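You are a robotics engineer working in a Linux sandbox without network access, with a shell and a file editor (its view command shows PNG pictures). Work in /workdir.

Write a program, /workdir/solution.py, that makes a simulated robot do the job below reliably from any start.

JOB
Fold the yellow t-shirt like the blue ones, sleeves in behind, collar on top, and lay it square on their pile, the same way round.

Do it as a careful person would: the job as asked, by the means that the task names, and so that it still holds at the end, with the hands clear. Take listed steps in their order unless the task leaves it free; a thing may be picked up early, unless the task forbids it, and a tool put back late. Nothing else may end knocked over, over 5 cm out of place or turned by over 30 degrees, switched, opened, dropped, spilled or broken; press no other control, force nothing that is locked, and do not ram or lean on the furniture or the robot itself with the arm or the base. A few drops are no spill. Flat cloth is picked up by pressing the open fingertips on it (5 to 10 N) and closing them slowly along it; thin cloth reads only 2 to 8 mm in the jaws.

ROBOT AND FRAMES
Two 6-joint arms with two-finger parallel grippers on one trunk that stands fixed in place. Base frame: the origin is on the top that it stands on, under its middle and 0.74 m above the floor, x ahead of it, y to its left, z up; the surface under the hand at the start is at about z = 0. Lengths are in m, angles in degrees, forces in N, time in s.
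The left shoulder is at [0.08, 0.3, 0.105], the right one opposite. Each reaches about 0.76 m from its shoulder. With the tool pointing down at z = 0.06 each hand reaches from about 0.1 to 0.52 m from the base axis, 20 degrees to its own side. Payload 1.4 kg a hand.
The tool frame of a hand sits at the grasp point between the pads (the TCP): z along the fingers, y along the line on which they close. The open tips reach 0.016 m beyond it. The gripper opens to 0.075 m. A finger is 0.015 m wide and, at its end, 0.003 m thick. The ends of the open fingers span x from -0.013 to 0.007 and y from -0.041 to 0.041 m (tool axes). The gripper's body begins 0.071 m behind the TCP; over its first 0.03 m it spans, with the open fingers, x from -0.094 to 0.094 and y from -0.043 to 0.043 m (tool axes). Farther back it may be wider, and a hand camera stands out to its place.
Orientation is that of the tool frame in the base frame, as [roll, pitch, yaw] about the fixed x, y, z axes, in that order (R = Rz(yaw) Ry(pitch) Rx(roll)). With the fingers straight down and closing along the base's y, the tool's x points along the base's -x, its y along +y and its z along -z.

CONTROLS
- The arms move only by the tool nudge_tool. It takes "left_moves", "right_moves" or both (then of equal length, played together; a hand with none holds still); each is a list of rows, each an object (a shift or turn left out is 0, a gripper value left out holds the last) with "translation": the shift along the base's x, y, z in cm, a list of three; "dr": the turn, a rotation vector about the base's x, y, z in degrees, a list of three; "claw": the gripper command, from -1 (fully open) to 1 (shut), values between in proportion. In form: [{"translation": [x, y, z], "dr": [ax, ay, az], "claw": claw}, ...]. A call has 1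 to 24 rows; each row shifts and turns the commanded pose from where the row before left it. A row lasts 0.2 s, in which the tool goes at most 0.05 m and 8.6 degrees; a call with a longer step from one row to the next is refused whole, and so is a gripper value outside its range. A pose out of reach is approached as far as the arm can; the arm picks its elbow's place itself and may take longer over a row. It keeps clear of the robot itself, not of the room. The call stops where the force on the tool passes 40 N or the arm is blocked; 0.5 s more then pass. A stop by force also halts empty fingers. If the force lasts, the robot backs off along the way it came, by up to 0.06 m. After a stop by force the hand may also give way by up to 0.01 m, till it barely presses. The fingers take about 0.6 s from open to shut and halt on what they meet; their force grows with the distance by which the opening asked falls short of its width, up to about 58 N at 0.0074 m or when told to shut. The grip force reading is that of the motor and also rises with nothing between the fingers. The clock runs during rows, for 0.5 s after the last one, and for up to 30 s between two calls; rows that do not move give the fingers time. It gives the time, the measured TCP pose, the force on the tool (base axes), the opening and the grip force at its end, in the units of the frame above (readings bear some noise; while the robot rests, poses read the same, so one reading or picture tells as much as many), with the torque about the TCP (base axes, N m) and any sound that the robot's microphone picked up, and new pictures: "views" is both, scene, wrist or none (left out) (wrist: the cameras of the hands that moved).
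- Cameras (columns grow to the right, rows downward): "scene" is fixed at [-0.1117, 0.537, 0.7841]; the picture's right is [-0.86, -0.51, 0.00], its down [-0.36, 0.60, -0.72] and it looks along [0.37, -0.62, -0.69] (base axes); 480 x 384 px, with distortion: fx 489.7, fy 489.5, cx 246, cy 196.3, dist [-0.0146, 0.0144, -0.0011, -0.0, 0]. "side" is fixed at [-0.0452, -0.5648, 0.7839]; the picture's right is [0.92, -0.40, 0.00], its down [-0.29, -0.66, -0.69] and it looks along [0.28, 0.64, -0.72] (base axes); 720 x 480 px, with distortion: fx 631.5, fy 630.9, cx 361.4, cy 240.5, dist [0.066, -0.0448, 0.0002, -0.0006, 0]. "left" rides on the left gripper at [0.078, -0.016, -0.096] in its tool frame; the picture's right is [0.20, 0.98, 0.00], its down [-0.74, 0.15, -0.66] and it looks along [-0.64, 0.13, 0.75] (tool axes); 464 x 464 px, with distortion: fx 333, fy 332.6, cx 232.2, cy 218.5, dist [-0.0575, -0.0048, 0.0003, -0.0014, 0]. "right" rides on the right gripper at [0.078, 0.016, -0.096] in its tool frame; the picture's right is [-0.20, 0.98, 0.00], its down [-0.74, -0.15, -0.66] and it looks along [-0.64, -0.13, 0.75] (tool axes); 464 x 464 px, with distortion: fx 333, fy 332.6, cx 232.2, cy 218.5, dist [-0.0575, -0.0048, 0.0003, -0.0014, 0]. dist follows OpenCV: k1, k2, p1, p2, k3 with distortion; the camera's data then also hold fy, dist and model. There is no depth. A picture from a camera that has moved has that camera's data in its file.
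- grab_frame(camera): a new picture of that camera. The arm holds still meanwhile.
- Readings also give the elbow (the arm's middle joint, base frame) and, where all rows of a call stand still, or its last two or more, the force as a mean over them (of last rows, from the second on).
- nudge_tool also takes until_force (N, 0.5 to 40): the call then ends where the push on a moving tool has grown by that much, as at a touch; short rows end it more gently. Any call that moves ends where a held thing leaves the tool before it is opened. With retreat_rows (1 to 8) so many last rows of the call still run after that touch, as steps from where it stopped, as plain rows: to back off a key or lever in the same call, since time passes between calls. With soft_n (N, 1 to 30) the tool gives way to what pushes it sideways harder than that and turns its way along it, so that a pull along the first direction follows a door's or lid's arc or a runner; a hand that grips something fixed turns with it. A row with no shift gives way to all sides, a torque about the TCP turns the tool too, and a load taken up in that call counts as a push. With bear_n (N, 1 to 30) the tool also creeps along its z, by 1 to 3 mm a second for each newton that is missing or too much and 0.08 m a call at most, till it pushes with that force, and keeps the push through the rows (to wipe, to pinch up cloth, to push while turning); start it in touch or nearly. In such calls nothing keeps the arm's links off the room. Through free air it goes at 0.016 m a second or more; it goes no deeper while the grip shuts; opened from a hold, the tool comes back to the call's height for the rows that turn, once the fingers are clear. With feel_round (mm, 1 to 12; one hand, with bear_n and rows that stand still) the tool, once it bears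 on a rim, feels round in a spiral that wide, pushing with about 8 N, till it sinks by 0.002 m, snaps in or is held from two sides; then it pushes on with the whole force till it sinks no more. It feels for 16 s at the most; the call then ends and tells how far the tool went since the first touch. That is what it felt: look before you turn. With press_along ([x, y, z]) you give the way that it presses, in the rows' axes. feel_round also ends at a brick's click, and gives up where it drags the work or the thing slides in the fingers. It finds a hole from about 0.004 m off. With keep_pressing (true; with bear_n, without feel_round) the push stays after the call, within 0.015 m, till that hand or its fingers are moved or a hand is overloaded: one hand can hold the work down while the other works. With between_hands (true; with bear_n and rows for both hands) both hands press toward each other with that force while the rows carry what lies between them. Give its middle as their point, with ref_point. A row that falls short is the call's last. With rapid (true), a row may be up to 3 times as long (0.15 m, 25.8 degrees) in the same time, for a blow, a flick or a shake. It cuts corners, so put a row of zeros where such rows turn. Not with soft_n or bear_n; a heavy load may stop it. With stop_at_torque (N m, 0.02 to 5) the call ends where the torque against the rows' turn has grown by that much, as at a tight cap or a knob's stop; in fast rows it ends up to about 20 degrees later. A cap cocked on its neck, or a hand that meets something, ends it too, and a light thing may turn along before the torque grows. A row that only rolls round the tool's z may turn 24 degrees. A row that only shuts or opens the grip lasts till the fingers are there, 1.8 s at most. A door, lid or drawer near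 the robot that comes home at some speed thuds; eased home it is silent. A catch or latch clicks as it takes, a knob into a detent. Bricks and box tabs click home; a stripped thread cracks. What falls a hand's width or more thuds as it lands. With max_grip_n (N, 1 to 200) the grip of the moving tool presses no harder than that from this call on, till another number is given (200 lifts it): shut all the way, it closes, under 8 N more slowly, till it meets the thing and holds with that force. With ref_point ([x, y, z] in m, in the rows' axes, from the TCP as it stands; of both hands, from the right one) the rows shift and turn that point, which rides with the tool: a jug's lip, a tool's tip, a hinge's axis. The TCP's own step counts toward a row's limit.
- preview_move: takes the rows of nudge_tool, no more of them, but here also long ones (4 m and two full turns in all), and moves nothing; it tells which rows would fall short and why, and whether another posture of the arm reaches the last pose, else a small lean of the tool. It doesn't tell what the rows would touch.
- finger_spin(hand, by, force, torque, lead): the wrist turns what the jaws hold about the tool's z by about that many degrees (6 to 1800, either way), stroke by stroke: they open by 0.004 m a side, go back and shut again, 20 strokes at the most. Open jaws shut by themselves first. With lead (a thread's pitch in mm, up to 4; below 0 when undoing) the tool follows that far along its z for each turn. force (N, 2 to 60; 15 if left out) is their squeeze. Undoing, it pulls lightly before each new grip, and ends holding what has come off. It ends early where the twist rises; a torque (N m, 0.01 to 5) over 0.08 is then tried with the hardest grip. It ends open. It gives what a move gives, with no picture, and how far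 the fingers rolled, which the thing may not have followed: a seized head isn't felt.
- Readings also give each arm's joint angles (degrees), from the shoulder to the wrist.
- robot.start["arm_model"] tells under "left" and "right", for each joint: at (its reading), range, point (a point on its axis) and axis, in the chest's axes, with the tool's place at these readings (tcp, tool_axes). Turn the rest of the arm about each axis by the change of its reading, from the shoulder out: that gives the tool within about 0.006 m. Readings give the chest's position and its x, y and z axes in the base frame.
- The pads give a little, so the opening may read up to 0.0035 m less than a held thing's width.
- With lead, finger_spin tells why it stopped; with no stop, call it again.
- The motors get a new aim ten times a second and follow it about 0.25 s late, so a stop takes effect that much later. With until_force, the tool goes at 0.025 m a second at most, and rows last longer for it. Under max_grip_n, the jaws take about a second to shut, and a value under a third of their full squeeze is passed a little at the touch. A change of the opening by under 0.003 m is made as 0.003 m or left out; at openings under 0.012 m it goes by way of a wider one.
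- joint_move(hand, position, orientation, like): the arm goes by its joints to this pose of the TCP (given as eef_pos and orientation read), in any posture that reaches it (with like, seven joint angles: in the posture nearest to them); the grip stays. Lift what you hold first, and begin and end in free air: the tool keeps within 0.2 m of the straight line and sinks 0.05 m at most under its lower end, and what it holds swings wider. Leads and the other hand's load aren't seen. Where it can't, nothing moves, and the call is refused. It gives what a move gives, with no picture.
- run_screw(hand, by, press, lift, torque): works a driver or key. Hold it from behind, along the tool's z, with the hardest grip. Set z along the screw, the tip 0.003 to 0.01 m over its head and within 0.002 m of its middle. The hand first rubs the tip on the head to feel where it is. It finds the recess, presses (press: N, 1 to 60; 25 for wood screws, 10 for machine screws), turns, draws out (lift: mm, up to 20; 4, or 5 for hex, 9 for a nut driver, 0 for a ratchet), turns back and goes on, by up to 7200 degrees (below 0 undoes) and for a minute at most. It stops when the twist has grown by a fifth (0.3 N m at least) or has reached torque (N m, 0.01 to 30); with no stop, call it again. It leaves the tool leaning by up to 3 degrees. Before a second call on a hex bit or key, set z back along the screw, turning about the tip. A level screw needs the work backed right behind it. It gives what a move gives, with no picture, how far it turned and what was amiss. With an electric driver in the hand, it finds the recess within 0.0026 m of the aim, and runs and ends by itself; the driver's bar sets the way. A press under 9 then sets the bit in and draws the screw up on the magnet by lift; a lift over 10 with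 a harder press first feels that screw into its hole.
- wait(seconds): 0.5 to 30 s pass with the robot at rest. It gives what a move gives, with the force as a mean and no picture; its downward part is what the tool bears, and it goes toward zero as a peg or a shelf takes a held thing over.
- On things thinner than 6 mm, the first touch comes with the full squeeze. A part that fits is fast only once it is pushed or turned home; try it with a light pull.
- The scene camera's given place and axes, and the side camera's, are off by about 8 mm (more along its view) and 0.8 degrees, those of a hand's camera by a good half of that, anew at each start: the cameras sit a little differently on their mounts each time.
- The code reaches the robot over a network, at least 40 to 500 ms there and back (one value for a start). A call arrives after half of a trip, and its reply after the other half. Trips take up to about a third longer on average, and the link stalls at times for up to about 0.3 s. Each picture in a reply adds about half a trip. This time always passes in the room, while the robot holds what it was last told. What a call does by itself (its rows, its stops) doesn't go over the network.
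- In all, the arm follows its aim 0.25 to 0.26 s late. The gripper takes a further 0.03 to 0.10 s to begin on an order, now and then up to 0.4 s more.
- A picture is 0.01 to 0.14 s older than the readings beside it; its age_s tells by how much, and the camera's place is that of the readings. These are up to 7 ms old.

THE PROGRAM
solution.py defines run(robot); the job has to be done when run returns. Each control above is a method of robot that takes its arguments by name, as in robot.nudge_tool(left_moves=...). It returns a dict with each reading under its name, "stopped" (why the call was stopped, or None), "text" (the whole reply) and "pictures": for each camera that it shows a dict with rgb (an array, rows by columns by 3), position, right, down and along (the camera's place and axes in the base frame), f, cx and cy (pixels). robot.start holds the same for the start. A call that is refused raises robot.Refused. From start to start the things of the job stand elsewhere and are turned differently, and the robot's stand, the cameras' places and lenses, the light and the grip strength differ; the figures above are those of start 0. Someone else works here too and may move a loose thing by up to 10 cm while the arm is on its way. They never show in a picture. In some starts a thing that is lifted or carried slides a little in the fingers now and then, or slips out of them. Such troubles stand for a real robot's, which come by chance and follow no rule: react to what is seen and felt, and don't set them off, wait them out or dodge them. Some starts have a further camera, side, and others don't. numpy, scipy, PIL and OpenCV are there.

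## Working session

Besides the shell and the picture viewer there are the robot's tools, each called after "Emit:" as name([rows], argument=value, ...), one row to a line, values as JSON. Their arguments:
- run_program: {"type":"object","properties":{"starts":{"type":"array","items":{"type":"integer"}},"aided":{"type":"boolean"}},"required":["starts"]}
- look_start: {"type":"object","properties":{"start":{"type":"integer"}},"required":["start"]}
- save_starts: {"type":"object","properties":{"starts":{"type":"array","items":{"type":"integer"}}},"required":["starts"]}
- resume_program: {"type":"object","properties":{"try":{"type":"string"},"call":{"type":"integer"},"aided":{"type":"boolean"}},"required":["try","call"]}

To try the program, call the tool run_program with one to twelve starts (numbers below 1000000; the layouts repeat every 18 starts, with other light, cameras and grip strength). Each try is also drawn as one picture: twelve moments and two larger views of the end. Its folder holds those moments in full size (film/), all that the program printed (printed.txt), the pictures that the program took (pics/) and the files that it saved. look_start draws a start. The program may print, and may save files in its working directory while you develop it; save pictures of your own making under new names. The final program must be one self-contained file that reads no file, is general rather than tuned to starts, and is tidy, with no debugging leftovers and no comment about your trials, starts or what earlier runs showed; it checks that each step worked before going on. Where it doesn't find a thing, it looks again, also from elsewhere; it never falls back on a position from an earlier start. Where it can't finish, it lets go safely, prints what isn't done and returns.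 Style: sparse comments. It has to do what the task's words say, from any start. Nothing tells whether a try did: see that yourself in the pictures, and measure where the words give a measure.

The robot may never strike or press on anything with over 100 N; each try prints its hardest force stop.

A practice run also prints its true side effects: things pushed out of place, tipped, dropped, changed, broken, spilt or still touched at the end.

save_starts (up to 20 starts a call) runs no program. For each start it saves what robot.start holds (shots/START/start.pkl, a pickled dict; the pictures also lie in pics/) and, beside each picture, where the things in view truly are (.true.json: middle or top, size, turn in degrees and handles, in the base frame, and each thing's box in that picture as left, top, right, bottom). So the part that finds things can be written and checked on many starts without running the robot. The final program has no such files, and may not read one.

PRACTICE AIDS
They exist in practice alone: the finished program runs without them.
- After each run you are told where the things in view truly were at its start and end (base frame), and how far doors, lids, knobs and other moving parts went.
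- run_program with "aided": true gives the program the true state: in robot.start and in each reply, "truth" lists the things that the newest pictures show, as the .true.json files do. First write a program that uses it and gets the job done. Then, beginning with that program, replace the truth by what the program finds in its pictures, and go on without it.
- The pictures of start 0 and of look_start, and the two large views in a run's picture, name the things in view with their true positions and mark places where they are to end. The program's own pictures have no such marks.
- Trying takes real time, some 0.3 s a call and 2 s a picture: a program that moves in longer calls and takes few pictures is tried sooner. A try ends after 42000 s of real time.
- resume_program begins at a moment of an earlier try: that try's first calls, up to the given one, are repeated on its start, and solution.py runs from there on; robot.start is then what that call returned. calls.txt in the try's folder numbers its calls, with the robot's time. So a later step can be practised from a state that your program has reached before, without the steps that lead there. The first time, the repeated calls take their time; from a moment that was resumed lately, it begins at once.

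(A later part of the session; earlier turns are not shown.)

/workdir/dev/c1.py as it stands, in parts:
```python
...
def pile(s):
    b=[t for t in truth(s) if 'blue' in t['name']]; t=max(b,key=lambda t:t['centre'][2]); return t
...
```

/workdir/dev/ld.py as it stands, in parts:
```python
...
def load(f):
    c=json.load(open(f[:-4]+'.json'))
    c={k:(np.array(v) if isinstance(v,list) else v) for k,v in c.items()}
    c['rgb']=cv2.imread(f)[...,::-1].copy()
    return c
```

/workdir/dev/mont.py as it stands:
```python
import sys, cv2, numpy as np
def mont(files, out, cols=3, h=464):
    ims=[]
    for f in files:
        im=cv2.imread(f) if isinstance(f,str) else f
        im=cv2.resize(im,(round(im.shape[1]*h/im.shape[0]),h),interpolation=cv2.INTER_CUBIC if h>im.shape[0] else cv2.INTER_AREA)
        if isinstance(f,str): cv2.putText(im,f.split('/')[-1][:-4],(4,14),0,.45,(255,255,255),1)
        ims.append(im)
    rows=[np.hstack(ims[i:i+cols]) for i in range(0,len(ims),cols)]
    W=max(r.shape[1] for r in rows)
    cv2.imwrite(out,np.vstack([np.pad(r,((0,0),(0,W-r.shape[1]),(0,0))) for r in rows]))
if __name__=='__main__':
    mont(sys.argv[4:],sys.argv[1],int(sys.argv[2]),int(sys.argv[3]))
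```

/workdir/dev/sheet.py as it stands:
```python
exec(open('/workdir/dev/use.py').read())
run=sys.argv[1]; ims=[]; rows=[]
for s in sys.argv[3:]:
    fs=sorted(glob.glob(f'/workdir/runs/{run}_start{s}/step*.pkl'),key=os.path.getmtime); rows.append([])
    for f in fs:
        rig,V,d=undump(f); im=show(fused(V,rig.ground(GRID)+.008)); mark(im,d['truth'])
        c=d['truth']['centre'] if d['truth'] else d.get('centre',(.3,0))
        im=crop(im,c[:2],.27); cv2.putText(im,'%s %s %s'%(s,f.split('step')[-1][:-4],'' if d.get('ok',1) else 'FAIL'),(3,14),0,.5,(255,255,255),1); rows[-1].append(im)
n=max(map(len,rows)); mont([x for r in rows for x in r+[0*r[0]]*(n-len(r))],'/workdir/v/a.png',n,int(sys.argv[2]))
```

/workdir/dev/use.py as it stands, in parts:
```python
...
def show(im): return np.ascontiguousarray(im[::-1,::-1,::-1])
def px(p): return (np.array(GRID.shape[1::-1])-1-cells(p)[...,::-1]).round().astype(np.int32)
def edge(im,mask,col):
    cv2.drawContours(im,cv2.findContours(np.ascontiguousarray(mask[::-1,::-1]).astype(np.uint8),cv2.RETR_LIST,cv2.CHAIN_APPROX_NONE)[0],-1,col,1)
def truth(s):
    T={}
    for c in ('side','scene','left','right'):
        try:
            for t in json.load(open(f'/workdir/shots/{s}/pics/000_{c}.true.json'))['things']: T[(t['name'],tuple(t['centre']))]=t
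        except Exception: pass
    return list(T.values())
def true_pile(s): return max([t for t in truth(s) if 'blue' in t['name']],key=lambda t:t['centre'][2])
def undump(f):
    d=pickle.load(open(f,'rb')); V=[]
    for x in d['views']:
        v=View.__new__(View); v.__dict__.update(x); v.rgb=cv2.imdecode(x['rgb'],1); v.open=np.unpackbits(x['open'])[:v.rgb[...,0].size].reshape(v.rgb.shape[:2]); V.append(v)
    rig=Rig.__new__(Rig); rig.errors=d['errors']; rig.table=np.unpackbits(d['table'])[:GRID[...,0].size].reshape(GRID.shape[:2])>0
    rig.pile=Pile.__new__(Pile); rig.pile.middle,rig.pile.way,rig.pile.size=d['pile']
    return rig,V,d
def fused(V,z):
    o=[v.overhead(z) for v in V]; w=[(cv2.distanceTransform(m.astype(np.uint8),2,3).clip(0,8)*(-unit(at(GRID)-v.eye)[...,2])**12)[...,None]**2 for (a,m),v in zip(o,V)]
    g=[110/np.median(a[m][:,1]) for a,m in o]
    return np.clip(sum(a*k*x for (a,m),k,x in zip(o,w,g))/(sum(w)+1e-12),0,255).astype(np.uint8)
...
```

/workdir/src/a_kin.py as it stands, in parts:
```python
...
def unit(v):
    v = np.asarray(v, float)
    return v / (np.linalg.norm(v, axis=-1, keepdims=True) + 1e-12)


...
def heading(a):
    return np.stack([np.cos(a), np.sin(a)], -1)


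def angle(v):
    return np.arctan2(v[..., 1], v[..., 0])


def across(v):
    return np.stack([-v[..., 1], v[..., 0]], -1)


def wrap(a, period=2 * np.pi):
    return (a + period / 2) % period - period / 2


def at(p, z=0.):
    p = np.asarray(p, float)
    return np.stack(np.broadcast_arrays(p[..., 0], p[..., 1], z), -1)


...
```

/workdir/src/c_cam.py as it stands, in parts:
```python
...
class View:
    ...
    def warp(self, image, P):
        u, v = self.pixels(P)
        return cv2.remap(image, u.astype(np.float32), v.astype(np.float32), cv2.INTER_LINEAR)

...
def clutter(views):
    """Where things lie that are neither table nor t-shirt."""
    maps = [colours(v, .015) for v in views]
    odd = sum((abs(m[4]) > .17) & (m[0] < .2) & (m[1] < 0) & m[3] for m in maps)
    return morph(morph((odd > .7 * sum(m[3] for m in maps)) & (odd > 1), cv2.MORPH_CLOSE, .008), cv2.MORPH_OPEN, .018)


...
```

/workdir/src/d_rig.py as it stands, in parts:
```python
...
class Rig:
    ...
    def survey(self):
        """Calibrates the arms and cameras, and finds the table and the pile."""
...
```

```bash
cd /workdir; python3 dev/sheet.py 008 260 10 7 58 68 0 37; ls runs/008_start58/film runs/008_start58/pics | head -30; cat runs/008_start58/log.txt | cut -c1-200 | head -60; which gcc cc g++ clang; python3 -c "import numba" 
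```

```text
runs/008_start58/film:
00_0s.png
01_12s.png
02_35s.png
03_61s.png
04_77s.png
05_91s.png
06_107s.png
07_126s.png
08_151s.png
09_192s.png
10_215s.png
11_240s.png

runs/008_start58/pics:
000_left.json
000_left.png
000_right.json
000_right.png
000_scene.json
000_scene.png
000_side.json
000_side.png
001_left.json
001_left.png
001_right.json
001_right.png
002_left.json
002_left.png
002_right.json
     1 + 15s t=4.3 n=16 l [0.166 0.128 0.436] F[ 1  0 -1] op 0.0750 0 r [ 0.159 -0.128  0.438] F[-1  1  1] op 0.0750 0 
    16 +  7s t=6.2 n=4 l [0.254 0.07  0.408] F[-2  2 -5] op 0.0750 0 r [ 0.179 -0.019  0.39 ] F[-2 -2 -5] op 0.0750 0 
    23 + 18s t=11.7 n=23 l [0.266 0.171 0.217] F[1 0 1] op 0.0750 0 r [ 0.265 -0.171  0.218] F[1 0 2] op 0.0750 0 
    41 + 13s t=15.4 n=14 l [0.264 0.194 0.213] F[-1 -1 -1] op 0.0750 0 r [ 0.265 -0.193  0.214] F[2 2 2] op 0.0750 0 
STEP 0 place 0.1 [ 0.28 -0.28] [0.985 0.174] [-0.174  0.985] apart 0.000
handle {'right': (array([ 0.226, -0.015]), np.float64(112.0))} cost 16 clear 0.020 miss 0.000
    71 + 61s t=25.8 n=17 l [0.27  0.401 0.302] F[ 1 -1  2] op 0.0750 0 r [ 0.222 -0.02   0.023] F[0 0 6] op 0.0398 0 
   132 +176s t=29.4 n=10 l [0.27  0.401 0.302] F[ 1 -1  2] op 0.0750 0 r [ 0.22  -0.021  0.061] F[ 0 -1 -2] op 0.0030 49 
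   308 +233s t=35.0 n=24 l [0.27  0.402 0.302] F[1 0 2] op 0.0750 0 r [ 0.233 -0.071  0.212] F[2 4 2] op 0.0030 49 
   540 +217s t=39.7 n=20 l [0.27  0.402 0.302] F[0 0 1] op 0.0750 0 r [ 0.268 -0.281  0.141] F[-1  0 -3] op 0.0403 0 
   758 + 14s t=44.4 n=18 l [0.092 0.102 0.397] F[-2 -2  2] op 0.0750 0 r [ 0.206 -0.094  0.378] F[1 0 0] op 0.0749 0 
   772 +  7s t=46.4 n=4 l [0.167 0.012 0.358] F[-2  1 -3] op 0.0750 0 r [ 0.28  -0.088  0.369] F[-3  1 -2] op 0.0749 0 
AREA 0.052 0.45
STEP 1 place 0.1 [0.3  0.28] [-0.985  0.174] [-0.174 -0.985] apart 0.000
handle {'left': (array([0.141, 0.072]), np.float64(-96.0))} cost 19 clear 0.020 miss 0.001
   780 + 42s t=52.4 n=23 l [0.137 0.076 0.021] F[1 0 9] op 0.0395 0 r [ 0.27  -0.393  0.296] F[0 0 2] op 0.0749 0 
   822 +386s t=60.9 n=11 l [0.134 0.075 0.064] F[ 1  1 -3] op 0.0027 57 r [ 0.27  -0.393  0.296] F[1 0 2] op 0.0749 0 
  1207 +214s t=66.6 n=24 l [ 0.242 -0.002  0.281] F[ 1 -3  3] op 0.0027 57 r [ 0.27  -0.393  0.295] F[0 0 2] op 0.0749 0 
  1421 +209s t=77.4 n=24 l [0.293 0.284 0.105] F[ 0 -1 -2] op 0.0403 0 r [ 0.27  -0.393  0.295] F[0 0 2] op 0.0749 0 
  1630 +  3s t=78.3 n=1 l [0.288 0.284 0.144] F[-2  1 -3] op 0.0403 0 r [ 0.27  -0.393  0.295] F[ 0 -1  2] op 0.0749 0 
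  1633 + 12s t=82.9 n=18 l [0.208 0.096 0.382] F[-1 -1 -5] op 0.0750 0 r [ 0.089 -0.1    0.394] F[ 1  0 -1] op 0.0749 0 
  1646 +  6s t=84.9 n=4 l [0.086 0.057 0.408] F[2 0 1] op 0.0750 0 r [ 0.166 -0.074  0.382] F[-2  0 -2] op 0.0749 0 
AREA 0.055 0.5
STEP 2 place 0.3 [0.2  0.26] [0.643 0.766] [ 0.766 -0.643] apart 0.402
handle {'left': (array([0.306, 0.274]), np.float64(-126.0)), 'right': (array([ 0.187, -0.11 ]), np.float64(72.0))} cost 12 clear 0.020 miss 0.000
  1653 + 15s t=91.1 n=24 l [0.285 0.223 0.152] F[-3  0 -1] op 0.0395 0 r [ 0.182 -0.132  0.143] F[1 2 2] op 0.0403 0 
  1668 + 23s t=93.5 n=9 l [0.3   0.277 0.02 ] F[ 0 -1  5] op 0.0395 0 r [ 0.19  -0.122  0.018] F[-1 -1  9] op 0.0403 0 
  1691 +229s t=101.7 n=10 l [0.297 0.277 0.065] F[-1  0 -2] op 0.0034 58 r [ 0.19  -0.12   0.064] F[ 1 -1 -1] op 0.0022 57 
  1919 +140s t=107.3 n=24 l [0.336 0.407 0.042] F[ 1 -1  0] op 0.0034 57 r [0.083 0.079 0.04 ] F[ 2 -2  0] op 0.0019 57 
  2060 + 83s t=111.3 n=12 l [0.322 0.421 0.143] F[-1 -2 -2] op 0.0397 0 r [0.069 0.084 0.14 ] F[ 0 -3 -4] op 0.0402 0 
  2143 + 15s t=117.0 n=24 l [0.238 0.115 0.358] F[ 1  0 -3] op 0.0750 0 r [ 0.249 -0.054  0.391] F[2 1 4] op 0.0746 0 
  2157 +  5s t=117.8 n=1 l [0.225 0.108 0.373] F[ 1  0 -4] op 0.0750 0 r [ 0.254 -0.067  0.402] F[-1  1  1] op 0.0746 0 
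  2162 +  6s t=119.8 n=4 l [0.297 0.216 0.375] F[ 0 -2  0] op 0.0750 0 r [ 0.146 -0.067  0.396] F[ 2 -1  1] op 0.0746 0 
AREA 0.083 0.71
STEP 3 place 1.9 [0.18 0.26] [0.5   0.866] [ 0.866 -0.5  ] apart 0.256
handle {'left': (array([0.479, 0.251]), np.float64(-160.0)), 'right': (array([0.336, 0.038]), np.float64(100.0))} cost 24 clear 0.018 miss 0.000
  2169 + 15s t=126.2 n=24 l [0.465 0.257 0.122] F[-3  1 -1] op 0.0402 0 r [0.325 0.028 0.119] F[-4 -5 -2] op 0.0403 0 
  2184 + 17s t=127.9 n=5 l [0.472 0.256 0.02 ] F[0 0 1] op 0.0402 0 r [0.328 0.033 0.02 ] F[1 0 6] op 0.0402 0 
  2201 +280s t=140.8 n=10 l [0.468 0.256 0.061] F[ 1  0 -3] op 0.0026 50 r [0.329 0.034 0.057] F[-2 -3 -3] op 0.0029 57 
  2482 +170s t=146.4 n=24 l [0.388 0.283 0.175] F[-1 -2  0] op 0.0026 51 r [0.265 0.06  0.182] F[3 3 3] op 0.0029 57 
  2651 +112s t=150.9 n=19 l [0.234 0.375 0.147] F[-2  0 -2] op 0.0400 0 r [0.115 0.14  0.137] F[1 6 1] op 0.0400 0 
  2763 + 17s t=155.8 n=20 l [0.254 0.14  0.37 ] F[ 1  1 -2] op 0.0750 0 r [ 0.222 -0.116  0.423] F[1 1 1] op 0.0746 0 
  2781 +  6s t=157.8 n=4 l [0.173 0.135 0.393] F[2 2 2] op 0.0750 0 r [ 0.113 -0.107  0.42 ] F[ 2 -1  1] op 0.0746 0 
AREA 0.082 0.75
STEP 4 place 0.8 [0.16 0.26] [0.342 0.94 ] [ 0.94  -0.342] apart 0.325
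handle {'left': (array([0.371, 0.3  ]), np.float64(-107.0)), 'right': (array([ 0.288, -0.014]), np.float64(88.0))} cost 22 clear 0.019 miss 0.000
  2787 + 15s t=164.2 n=24 l [0.334 0.228 0.196] F[-2 -1  0] op 0.0402 0 r [ 0.256 -0.078  0.177] F[0 0 2] op 0.0405 0 
  2803 + 26s t=168.3 n=17 l [0.363 0.302 0.019] F[-2  2  2] op 0.0402 0 r [ 0.288 -0.021  0.019] F[1 0 5] op 0.0403 0 
  2829 +337s t=176.1 n=10 l [0.36  0.303 0.065] F[-1  0 -2] op 0.0037 57 r [ 0.288 -0.018  0.062] F[2 4 1] op 0.0035 57 
  3166 +227s t=181.8 n=24 l [0.36  0.37  0.165] F[ 0 -3  1] op 0.0035 57 r [0.257 0.036 0.174] F[3 5 4] op 0.0034 56 
  3393 +286s t=191.7 n=19 l [0.214 0.44  0.145] F[-1 -1 -2] op 0.0403 0 r [0.097 0.064 0.139] F[ 0 -2 -4] op 0.0398 0 
  3680 + 13s t=197.4 n=24 l [0.295 0.212 0.299] F[ 0  1 -3] op 0.0747 0 r [ 0.174 -0.076  0.368] F[0 1 2] op 0.0749 0 
  3692 +  7s t=199.5 n=6 l [0.254 0.14  0.372] F[1 1 0] op 0.0747 0 r [ 0.158 -0.127  0.433] F[0 0 3] op 0.0749 0 
  3699 +  8s t=202.7 n=10 l [0.344 0.183 0.341] F[-2  0 -2] op 0.0747 0 r [0.174 0.031 0.34 ] F[-3 -3 -7] op 0.0749 0 
AREA 0.049 0.45
STEP 5 place 1.9 [0.18 0.26] [0.5   0.866] [ 0.866 -0.5  ] apart 0.216
handle {'left': (array([0.302, 0.376]), np.float64(-167.0)), 'right': (array([0.341, 0.163]), np.float64(118.0))} cost 43 clear 0.017 miss 0.000
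  3708 + 15s t=209.3 n=24 l [0.307 0.36  0.137] F[-2 -2 -1] op 0.0398 0 r [0.335 0.131 0.134] F[-2 -9 -3] op 0.0397 0 
  3723 + 24s t=211.3 n=7 l [0.298 0.371 0.021] F[0 0 7] op 0.0398 0 r [0.338 0.157 0.021] F[2 8 6] op 0.0397 0 
  3747 +116s t=214.9 n=10 l [0.294 0.371 0.065] F[-1 -1 -2] op 0.0038 57 r [0.336 0.153 0.05 ] F[-1 -5 -2] op 0.0032 58 which: no gcc in (/usr/local/sbin:/usr/local/bin:/usr/sbin:/usr/bin:/sbin:/bin)
which: no cc in (/usr/local/sbin:/usr/local/bin:/usr/sbin:/usr/bin:/sbin:/bin)
which: no g++ in (/usr/local/sbin:/usr/local/bin:/usr/sbin:/usr/bin:/sbin:/bin)
which: no clang in (/usr/local/sbin:/usr/local/bin:/usr/sbin:/usr/bin:/sbin:/bin)
Traceback (most recent call last):
  File "<string>", line 1, in <module>
    import numba
ModuleNotFoundError: No module named 'numba'
```

View /workdir/v/a.png

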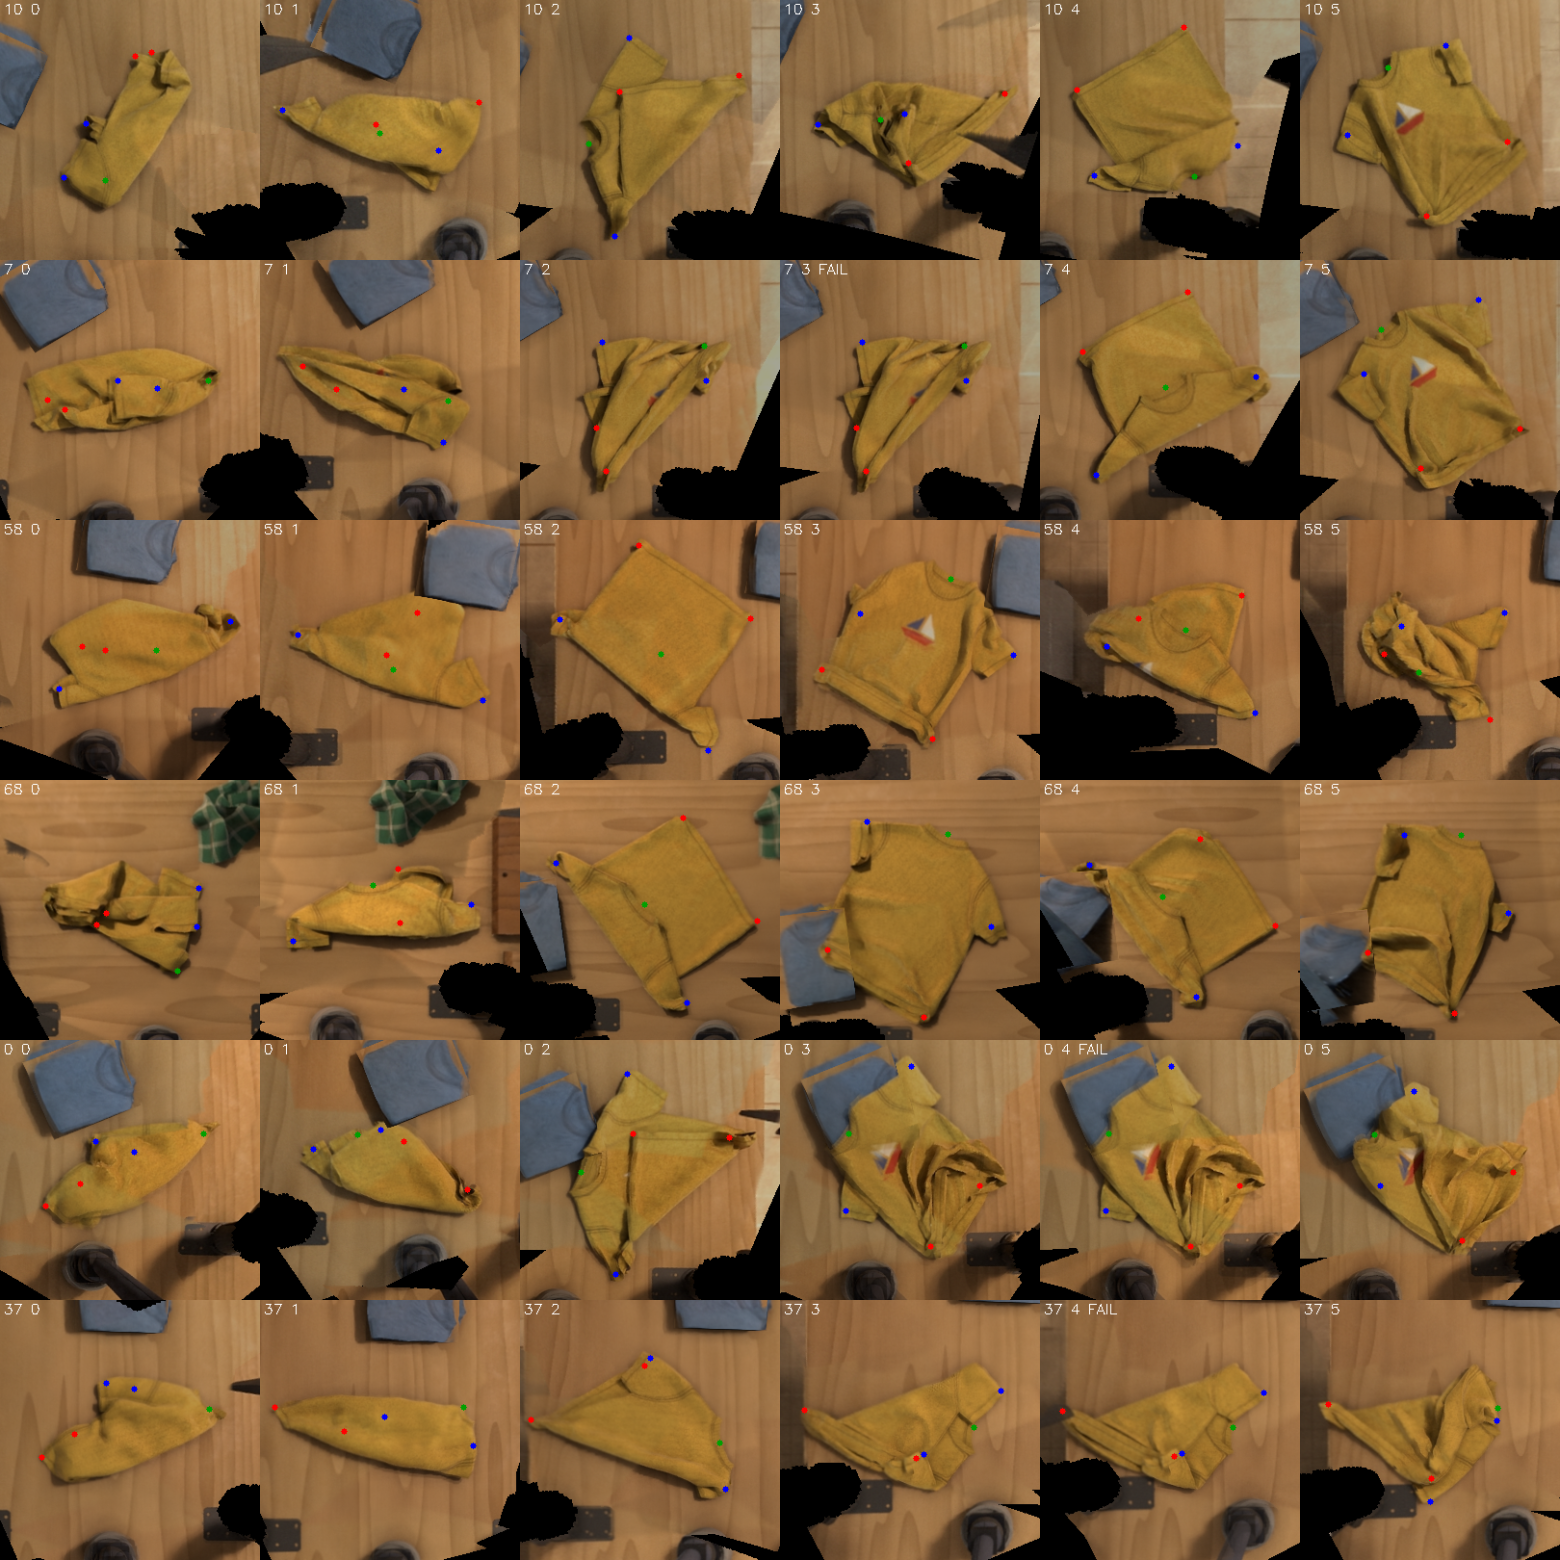

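```bash
cd /workdir; cat > /tmp/a.py <<'E'
exec(open('/workdir/dev/use.py').read())
for s,k in ((58,3),(68,3),(10,2)):
    rig,V,d=undump(f'runs/008_start{s}/step{k}.pkl'); print(d['truth'])
ims=[]
for s,k in ((58,2),(58,3),(68,3),(10,5)):
    rig,V,d=undump(f'runs/008_start{s}/step{k}.pkl'); ims+= [v.rgb[...,::-1].copy() for v in V[:2]]
mont(ims,'/workdir/v/a.png',4,400)
print(truth(0))
E
python3 /tmp/a.py; tail -20 runs/008_start58/printed.txt; head -30 runs/008_start58/calls.txt | cut -c1-200
```

```text
{'name': 'yellow t-shirt', 'centre': [0.297, 0.188, 0.007], 'corners': [[0.226, 0.382, 0.008], [0.095, 0.156, 0.01], [0.288, -0.026, 0.003], [0.467, 0.2, 0.009]], 'top_z': 0.032, 'own_corners': [[0.258, 0.372, 0.006], [0.113, 0.142, 0.008], [0.288, -0.026, 0.003], [0.374, 0.292, 0.002]], 'lies_open': 0.75, 'neck': [0.446, 0.104, 0.002]}
{'name': 'yellow t-shirt', 'centre': [0.336, 0.202, 0.009], 'corners': [[0.106, 0.178, 0.016], [0.288, 0.0, 0.008], [0.525, 0.323, 0.006], [0.255, 0.386, 0.054]], 'top_z': 0.058, 'own_corners': [[0.115, 0.175, 0.015], [0.255, 0.374, 0.054], [0.52, 0.292, 0.01], [0.303, 0.034, 0.001]], 'lies_open': 0.86, 'neck': [0.493, 0.124, 0.004]}
{'name': 'yellow t-shirt', 'centre': [0.294, -0.167, 0.01], 'corners': [[0.314, -0.02, 0.002], [0.068, -0.082, 0.002], [0.374, -0.365, 0.012], [0.492, -0.132, 0.006]], 'top_z': 0.037, 'own_corners': [[0.375, -0.103, 0.007], [0.408, -0.349, 0.002], [0.485, -0.123, 0.007], [0.073, -0.092, 0.001]], 'lies_open': 0.55, 'neck': [0.265, -0.039, 0.003]}
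[{'name': 'yellow t-shirt', 'centre': [0.173, -0.074, 0.028], 'corners': [[0.148, 0.052, 0.008], [0.095, -0.039, 0.011], [0.14, -0.164, 0.04], [0.272, -0.118, 0.005]], 'top_z': 0.082, 'own_corners': [[0.151, -0.011, 0.002], [0.215, -0.03, 0.002], [0.258, -0.069, 0.001], [0.149, -0.095, 0.001]], 'lies_open': 0.23, 'neck': [0.242, -0.097, 0.02]}, {'name': 'folded blue t-shirt', 'centre': [0.388, 0.016, 0.03], 'size': [0.18, 0.199, 0.02], 'yaw': -156.0, 'tilt': 0, 'foot_top_z': [0.02, 0.041]}, {'name': 'folded blue t-shirt', 'centre': [0.398, 0.014, 0.01], 'size': [0.18, 0.199, 0.02], 'yaw': -159.0, 'tilt': 0, 'foot_top_z': [-0.002, 0.022]}]
1 4.3 s nudge_tool
2 6.2 s nudge_tool
3 11.7 s nudge_tool
4 15.4 s nudge_tool
5 25.8 s nudge_tool
6 29.4 s nudge_tool
7 35.0 s nudge_tool
8 39.7 s nudge_tool
9 44.4 s nudge_tool
10 46.4 s nudge_tool
11 52.4 s nudge_tool
12 60.9 s nudge_tool
13 66.6 s nudge_tool
14 77.4 s nudge_tool
15 78.3 s nudge_tool
16 82.9 s nudge_tool
17 84.9 s nudge_tool
18 91.1 s nudge_tool
19 93.5 s nudge_tool
20 101.7 s nudge_tool
21 107.3 s nudge_tool
22 111.3 s nudge_tool
23 117.0 s nudge_tool
24 117.8 s nudge_tool
25 119.8 s nudge_tool
26 126.2 s nudge_tool
27 127.9 s nudge_tool
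28 140.8 s nudge_tool
29 146.4 s nudge_tool
30 150.9 s nudge_tool
```

View /workdir/v/a.png

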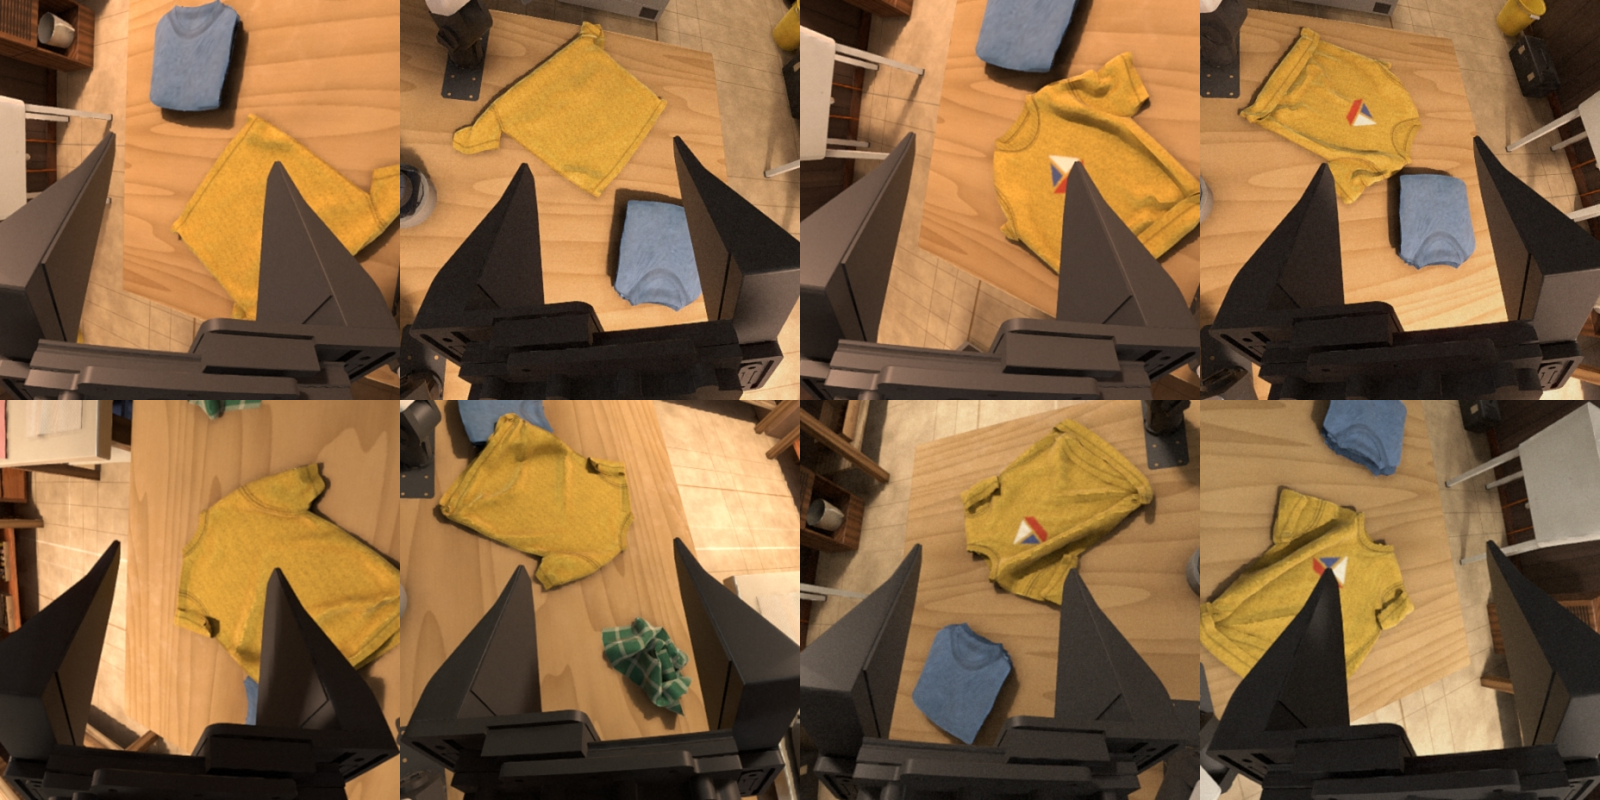

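```bash
cd /workdir; cat > /tmp/a.py <<'E'
exec(open('/workdir/dev/use.py').read())
ims=[]
for s,k in ((10,5),(7,5),(58,3),(68,3),(10,2),(58,2)):
    rig,V,d=undump(f'runs/008_start{s}/step{k}.pkl'); t=d['truth']; C=np.array(t['own_corners'])[:,:2]; m=C[:2].mean(0)
    v=unit(np.array(t['neck'][:2])-m) if k!=2 else unit(across(C[1]-C[0])); 
    if k==2 and v@(C[2:].mean(0)-m)<0: v=-v
    if (s,k)==(10,2): v=unit(across(C[3]-C[2])); n=np.array(t['neck'][:2]); v*=np.sign(v@(n-C[2:].mean(0))); m=n-.37*v
    u=-across(v); a,b=np.meshgrid(np.arange(-.26,.26,.001),np.arange(.44,-.08,-.001)); P=m+a[...,None]*u+b[...,None]*v
    acc=0;W=0
    for w in V:
        im=w.warp(w.rgb,at(P,.006)).astype(float); ok=(w.warp(w.open*255,at(P))>250); ww=(cv2.distanceTransform(ok.astype(np.uint8),2,3).clip(0,8)*(-unit(at(P)-w.eye)[...,2])**12)[...,None]**4
        acc=acc+im*ww*110/np.median(im[ok][:,1]);W=W+ww
    im=np.clip(1.3*acc/(W+1e-20),0,255).astype(np.uint8)[...,::-1].copy()
    for g in np.arange(-.25,.26,.05):
        for hh in np.arange(-.05,.44,.05): cv2.circle(im,(int((g+.26)*1000),int((.44-hh)*1000)),1+(abs(g)<.01 or abs(hh)<.01),(255,255,255),-1)
    for p in list(C)+[np.array(t['neck'][:2])]: cv2.circle(im,(int(((p-m)@u+.26)*1000),int((.44-(p-m)@v)*1000)),3,(0,0,255),-1)
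    ims.append(im)
mont(ims,'/workdir/v/a.png',3,520)
E
python3 /tmp/a.py
```

```text
(no output)
```

View /workdir/v/a.png

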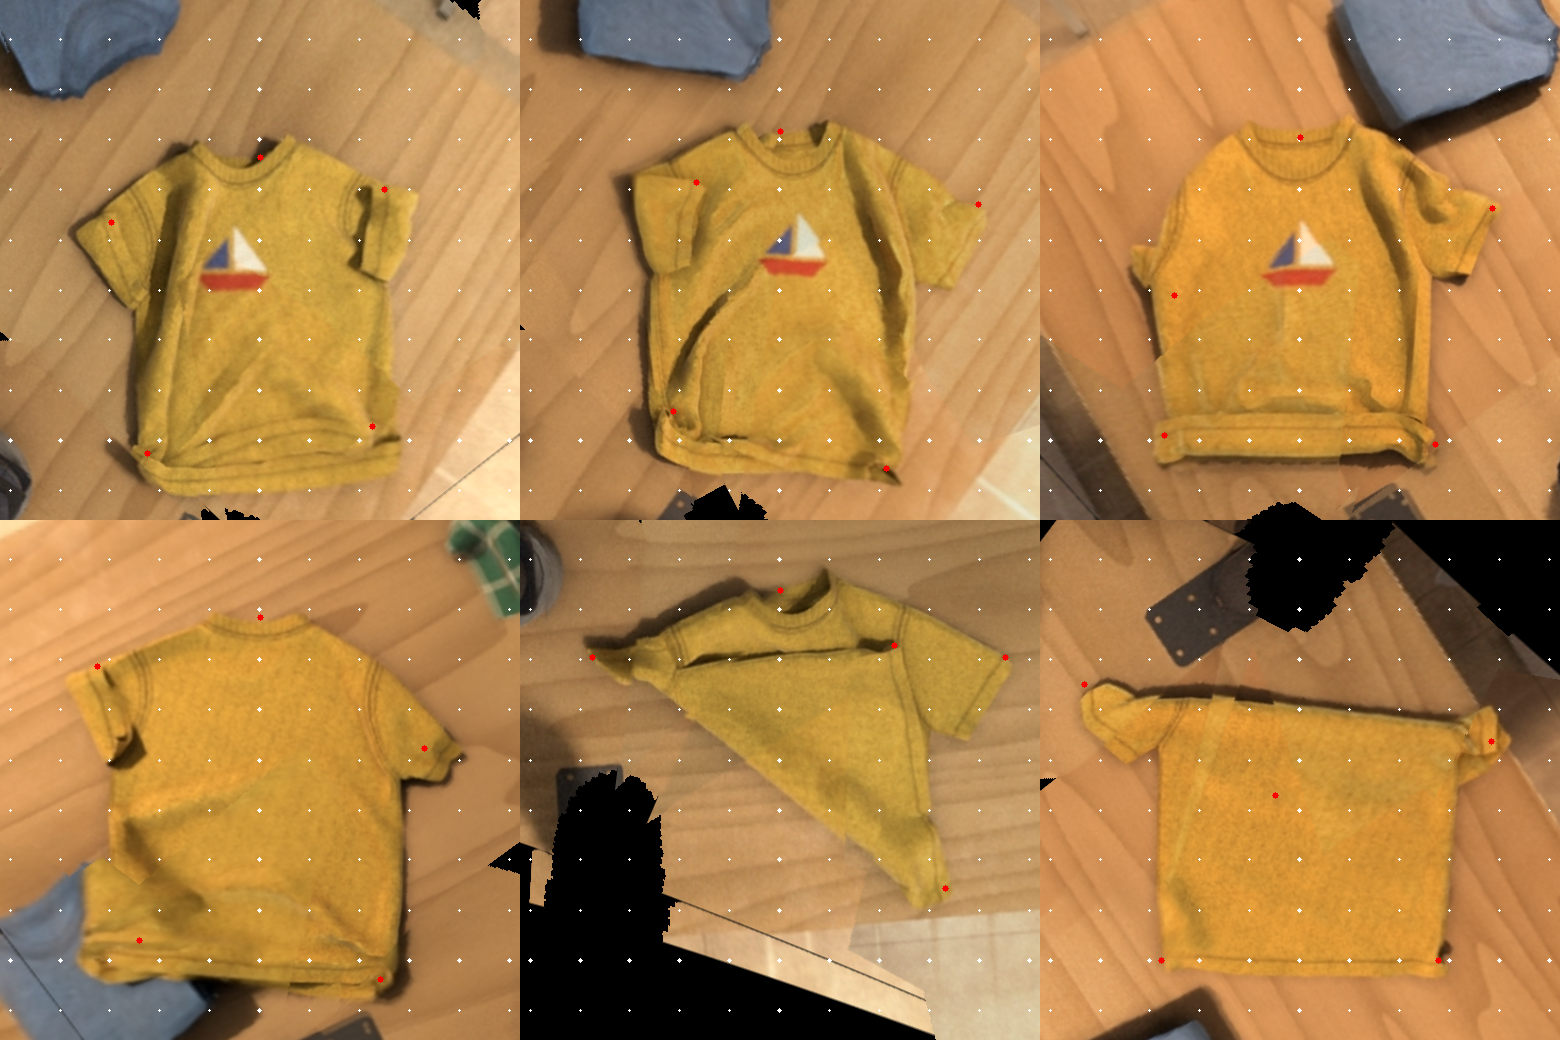

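```bash
cd /workdir; cat > /tmp/a.py <<'E'
import glob,pickle,numpy as np,itertools
np.set_printoptions(suppress=True,linewidth=190,precision=3)
D=[]
for f in sorted(glob.glob('runs/008_*/step*.pkl')):
    t=pickle.load(open(f,'rb'))['truth']
    if t: C=np.array(t['own_corners']+[t['neck']]); D.append(np.linalg.norm(C[:,None]-C,axis=-1))
D=np.array(D); N=['H0','H1','S2','S3','N']
for i,j in itertools.combinations(range(5),2): print(N[i],N[j],np.sort(D[:,i,j])[::-1][:12])
E
python3 /tmp/a.py
```

```text
H0 H1 [0.278 0.272 0.268 0.266 0.263 0.263 0.262 0.259 0.258 0.255 0.253 0.252]
H0 S2 [0.449 0.436 0.422 0.412 0.407 0.399 0.385 0.379 0.376 0.376 0.37  0.367]
H0 S3 [0.306 0.302 0.302 0.297 0.295 0.294 0.292 0.277 0.276 0.271 0.27  0.268]
H0 N [0.382 0.371 0.335 0.331 0.331 0.327 0.321 0.319 0.316 0.311 0.303 0.3  ]
H1 S2 [0.295 0.292 0.289 0.288 0.286 0.285 0.285 0.285 0.281 0.28  0.279 0.279]
H1 S3 [0.432 0.426 0.426 0.422 0.42  0.419 0.417 0.41  0.41  0.41  0.409 0.404]
H1 N [0.396 0.395 0.393 0.39  0.388 0.382 0.379 0.374 0.368 0.361 0.36  0.357]
S2 S3 [0.424 0.418 0.413 0.41  0.409 0.398 0.389 0.385 0.381 0.379 0.378 0.354]
S2 N [0.239 0.239 0.238 0.237 0.237 0.236 0.23  0.23  0.227 0.225 0.224 0.221]
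S3 N [0.233 0.225 0.222 0.221 0.22  0.22  0.216 0.214 0.211 0.211 0.211 0.21 ]
```

```bash
cd /workdir
cat > /tmp/a.py <<'E'
exec(open('/workdir/dev/use.py').read())
ims=[]
for f in sorted(glob.glob('runs/008_*/survey.pkl'),key=lambda f:int(f.split('start')[1].split('/')[0])%18):
    s=int(f.split('start')[1].split('/')[0]); rig,V,d=undump(f); im=show(fused(V[:4],0.)); edge(im,rig.table,(0,255,0)); edge(im,clutter(V),(0,0,255))
    p=true_pile(s%18); w=heading(np.radians(p['yaw']+90)); cv2.polylines(im,[px(np.array([p['centre'][:2]+a*.09*across(w)+b*.1*w for a,b in((1,1),(1,-1),(-1,-1),(-1,1))]))],1,(255,255,0))
    cv2.putText(im,str(s%18),(5,30),0,1,(255,255,255),2); ims.append(im[:,40:-40]); print(s%18,(rig.pile.middle-p['centre'][:2]).round(3),np.degrees(wrap(angle(rig.pile.way)-angle(w))).round(1),rig.pile.size)
mont(ims,'/workdir/v/a.png',4,330)
E
python3 /tmp/a.py
```

```text
0 [-0.003  0.003] -2.0 [0.16  0.183]
1 [-0.006  0.007] -1.5 [0.162 0.181]
2 [-0.004  0.002] -2.0 [0.162 0.181]
4 [-0.     0.006] -4.5 [0.155 0.177]
7 [-0.011  0.005] -1.0 [0.162 0.181]
9 [ 0.005 -0.001] -1.5 [0.164 0.185]
10 [-0.012  0.001] -1.5 [0.164 0.193]
13 [-0.009 -0.005] -1.0 [0.163 0.183]
14 [-0.008  0.006] -2.5 [0.162 0.182]
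15 [-0.001  0.005] -1.5 [0.162 0.182]
16 [-0.01   0.001] -1.5 [0.162 0.184]
17 [ 0.009 -0.002] -3.5 [0.162 0.186]
```

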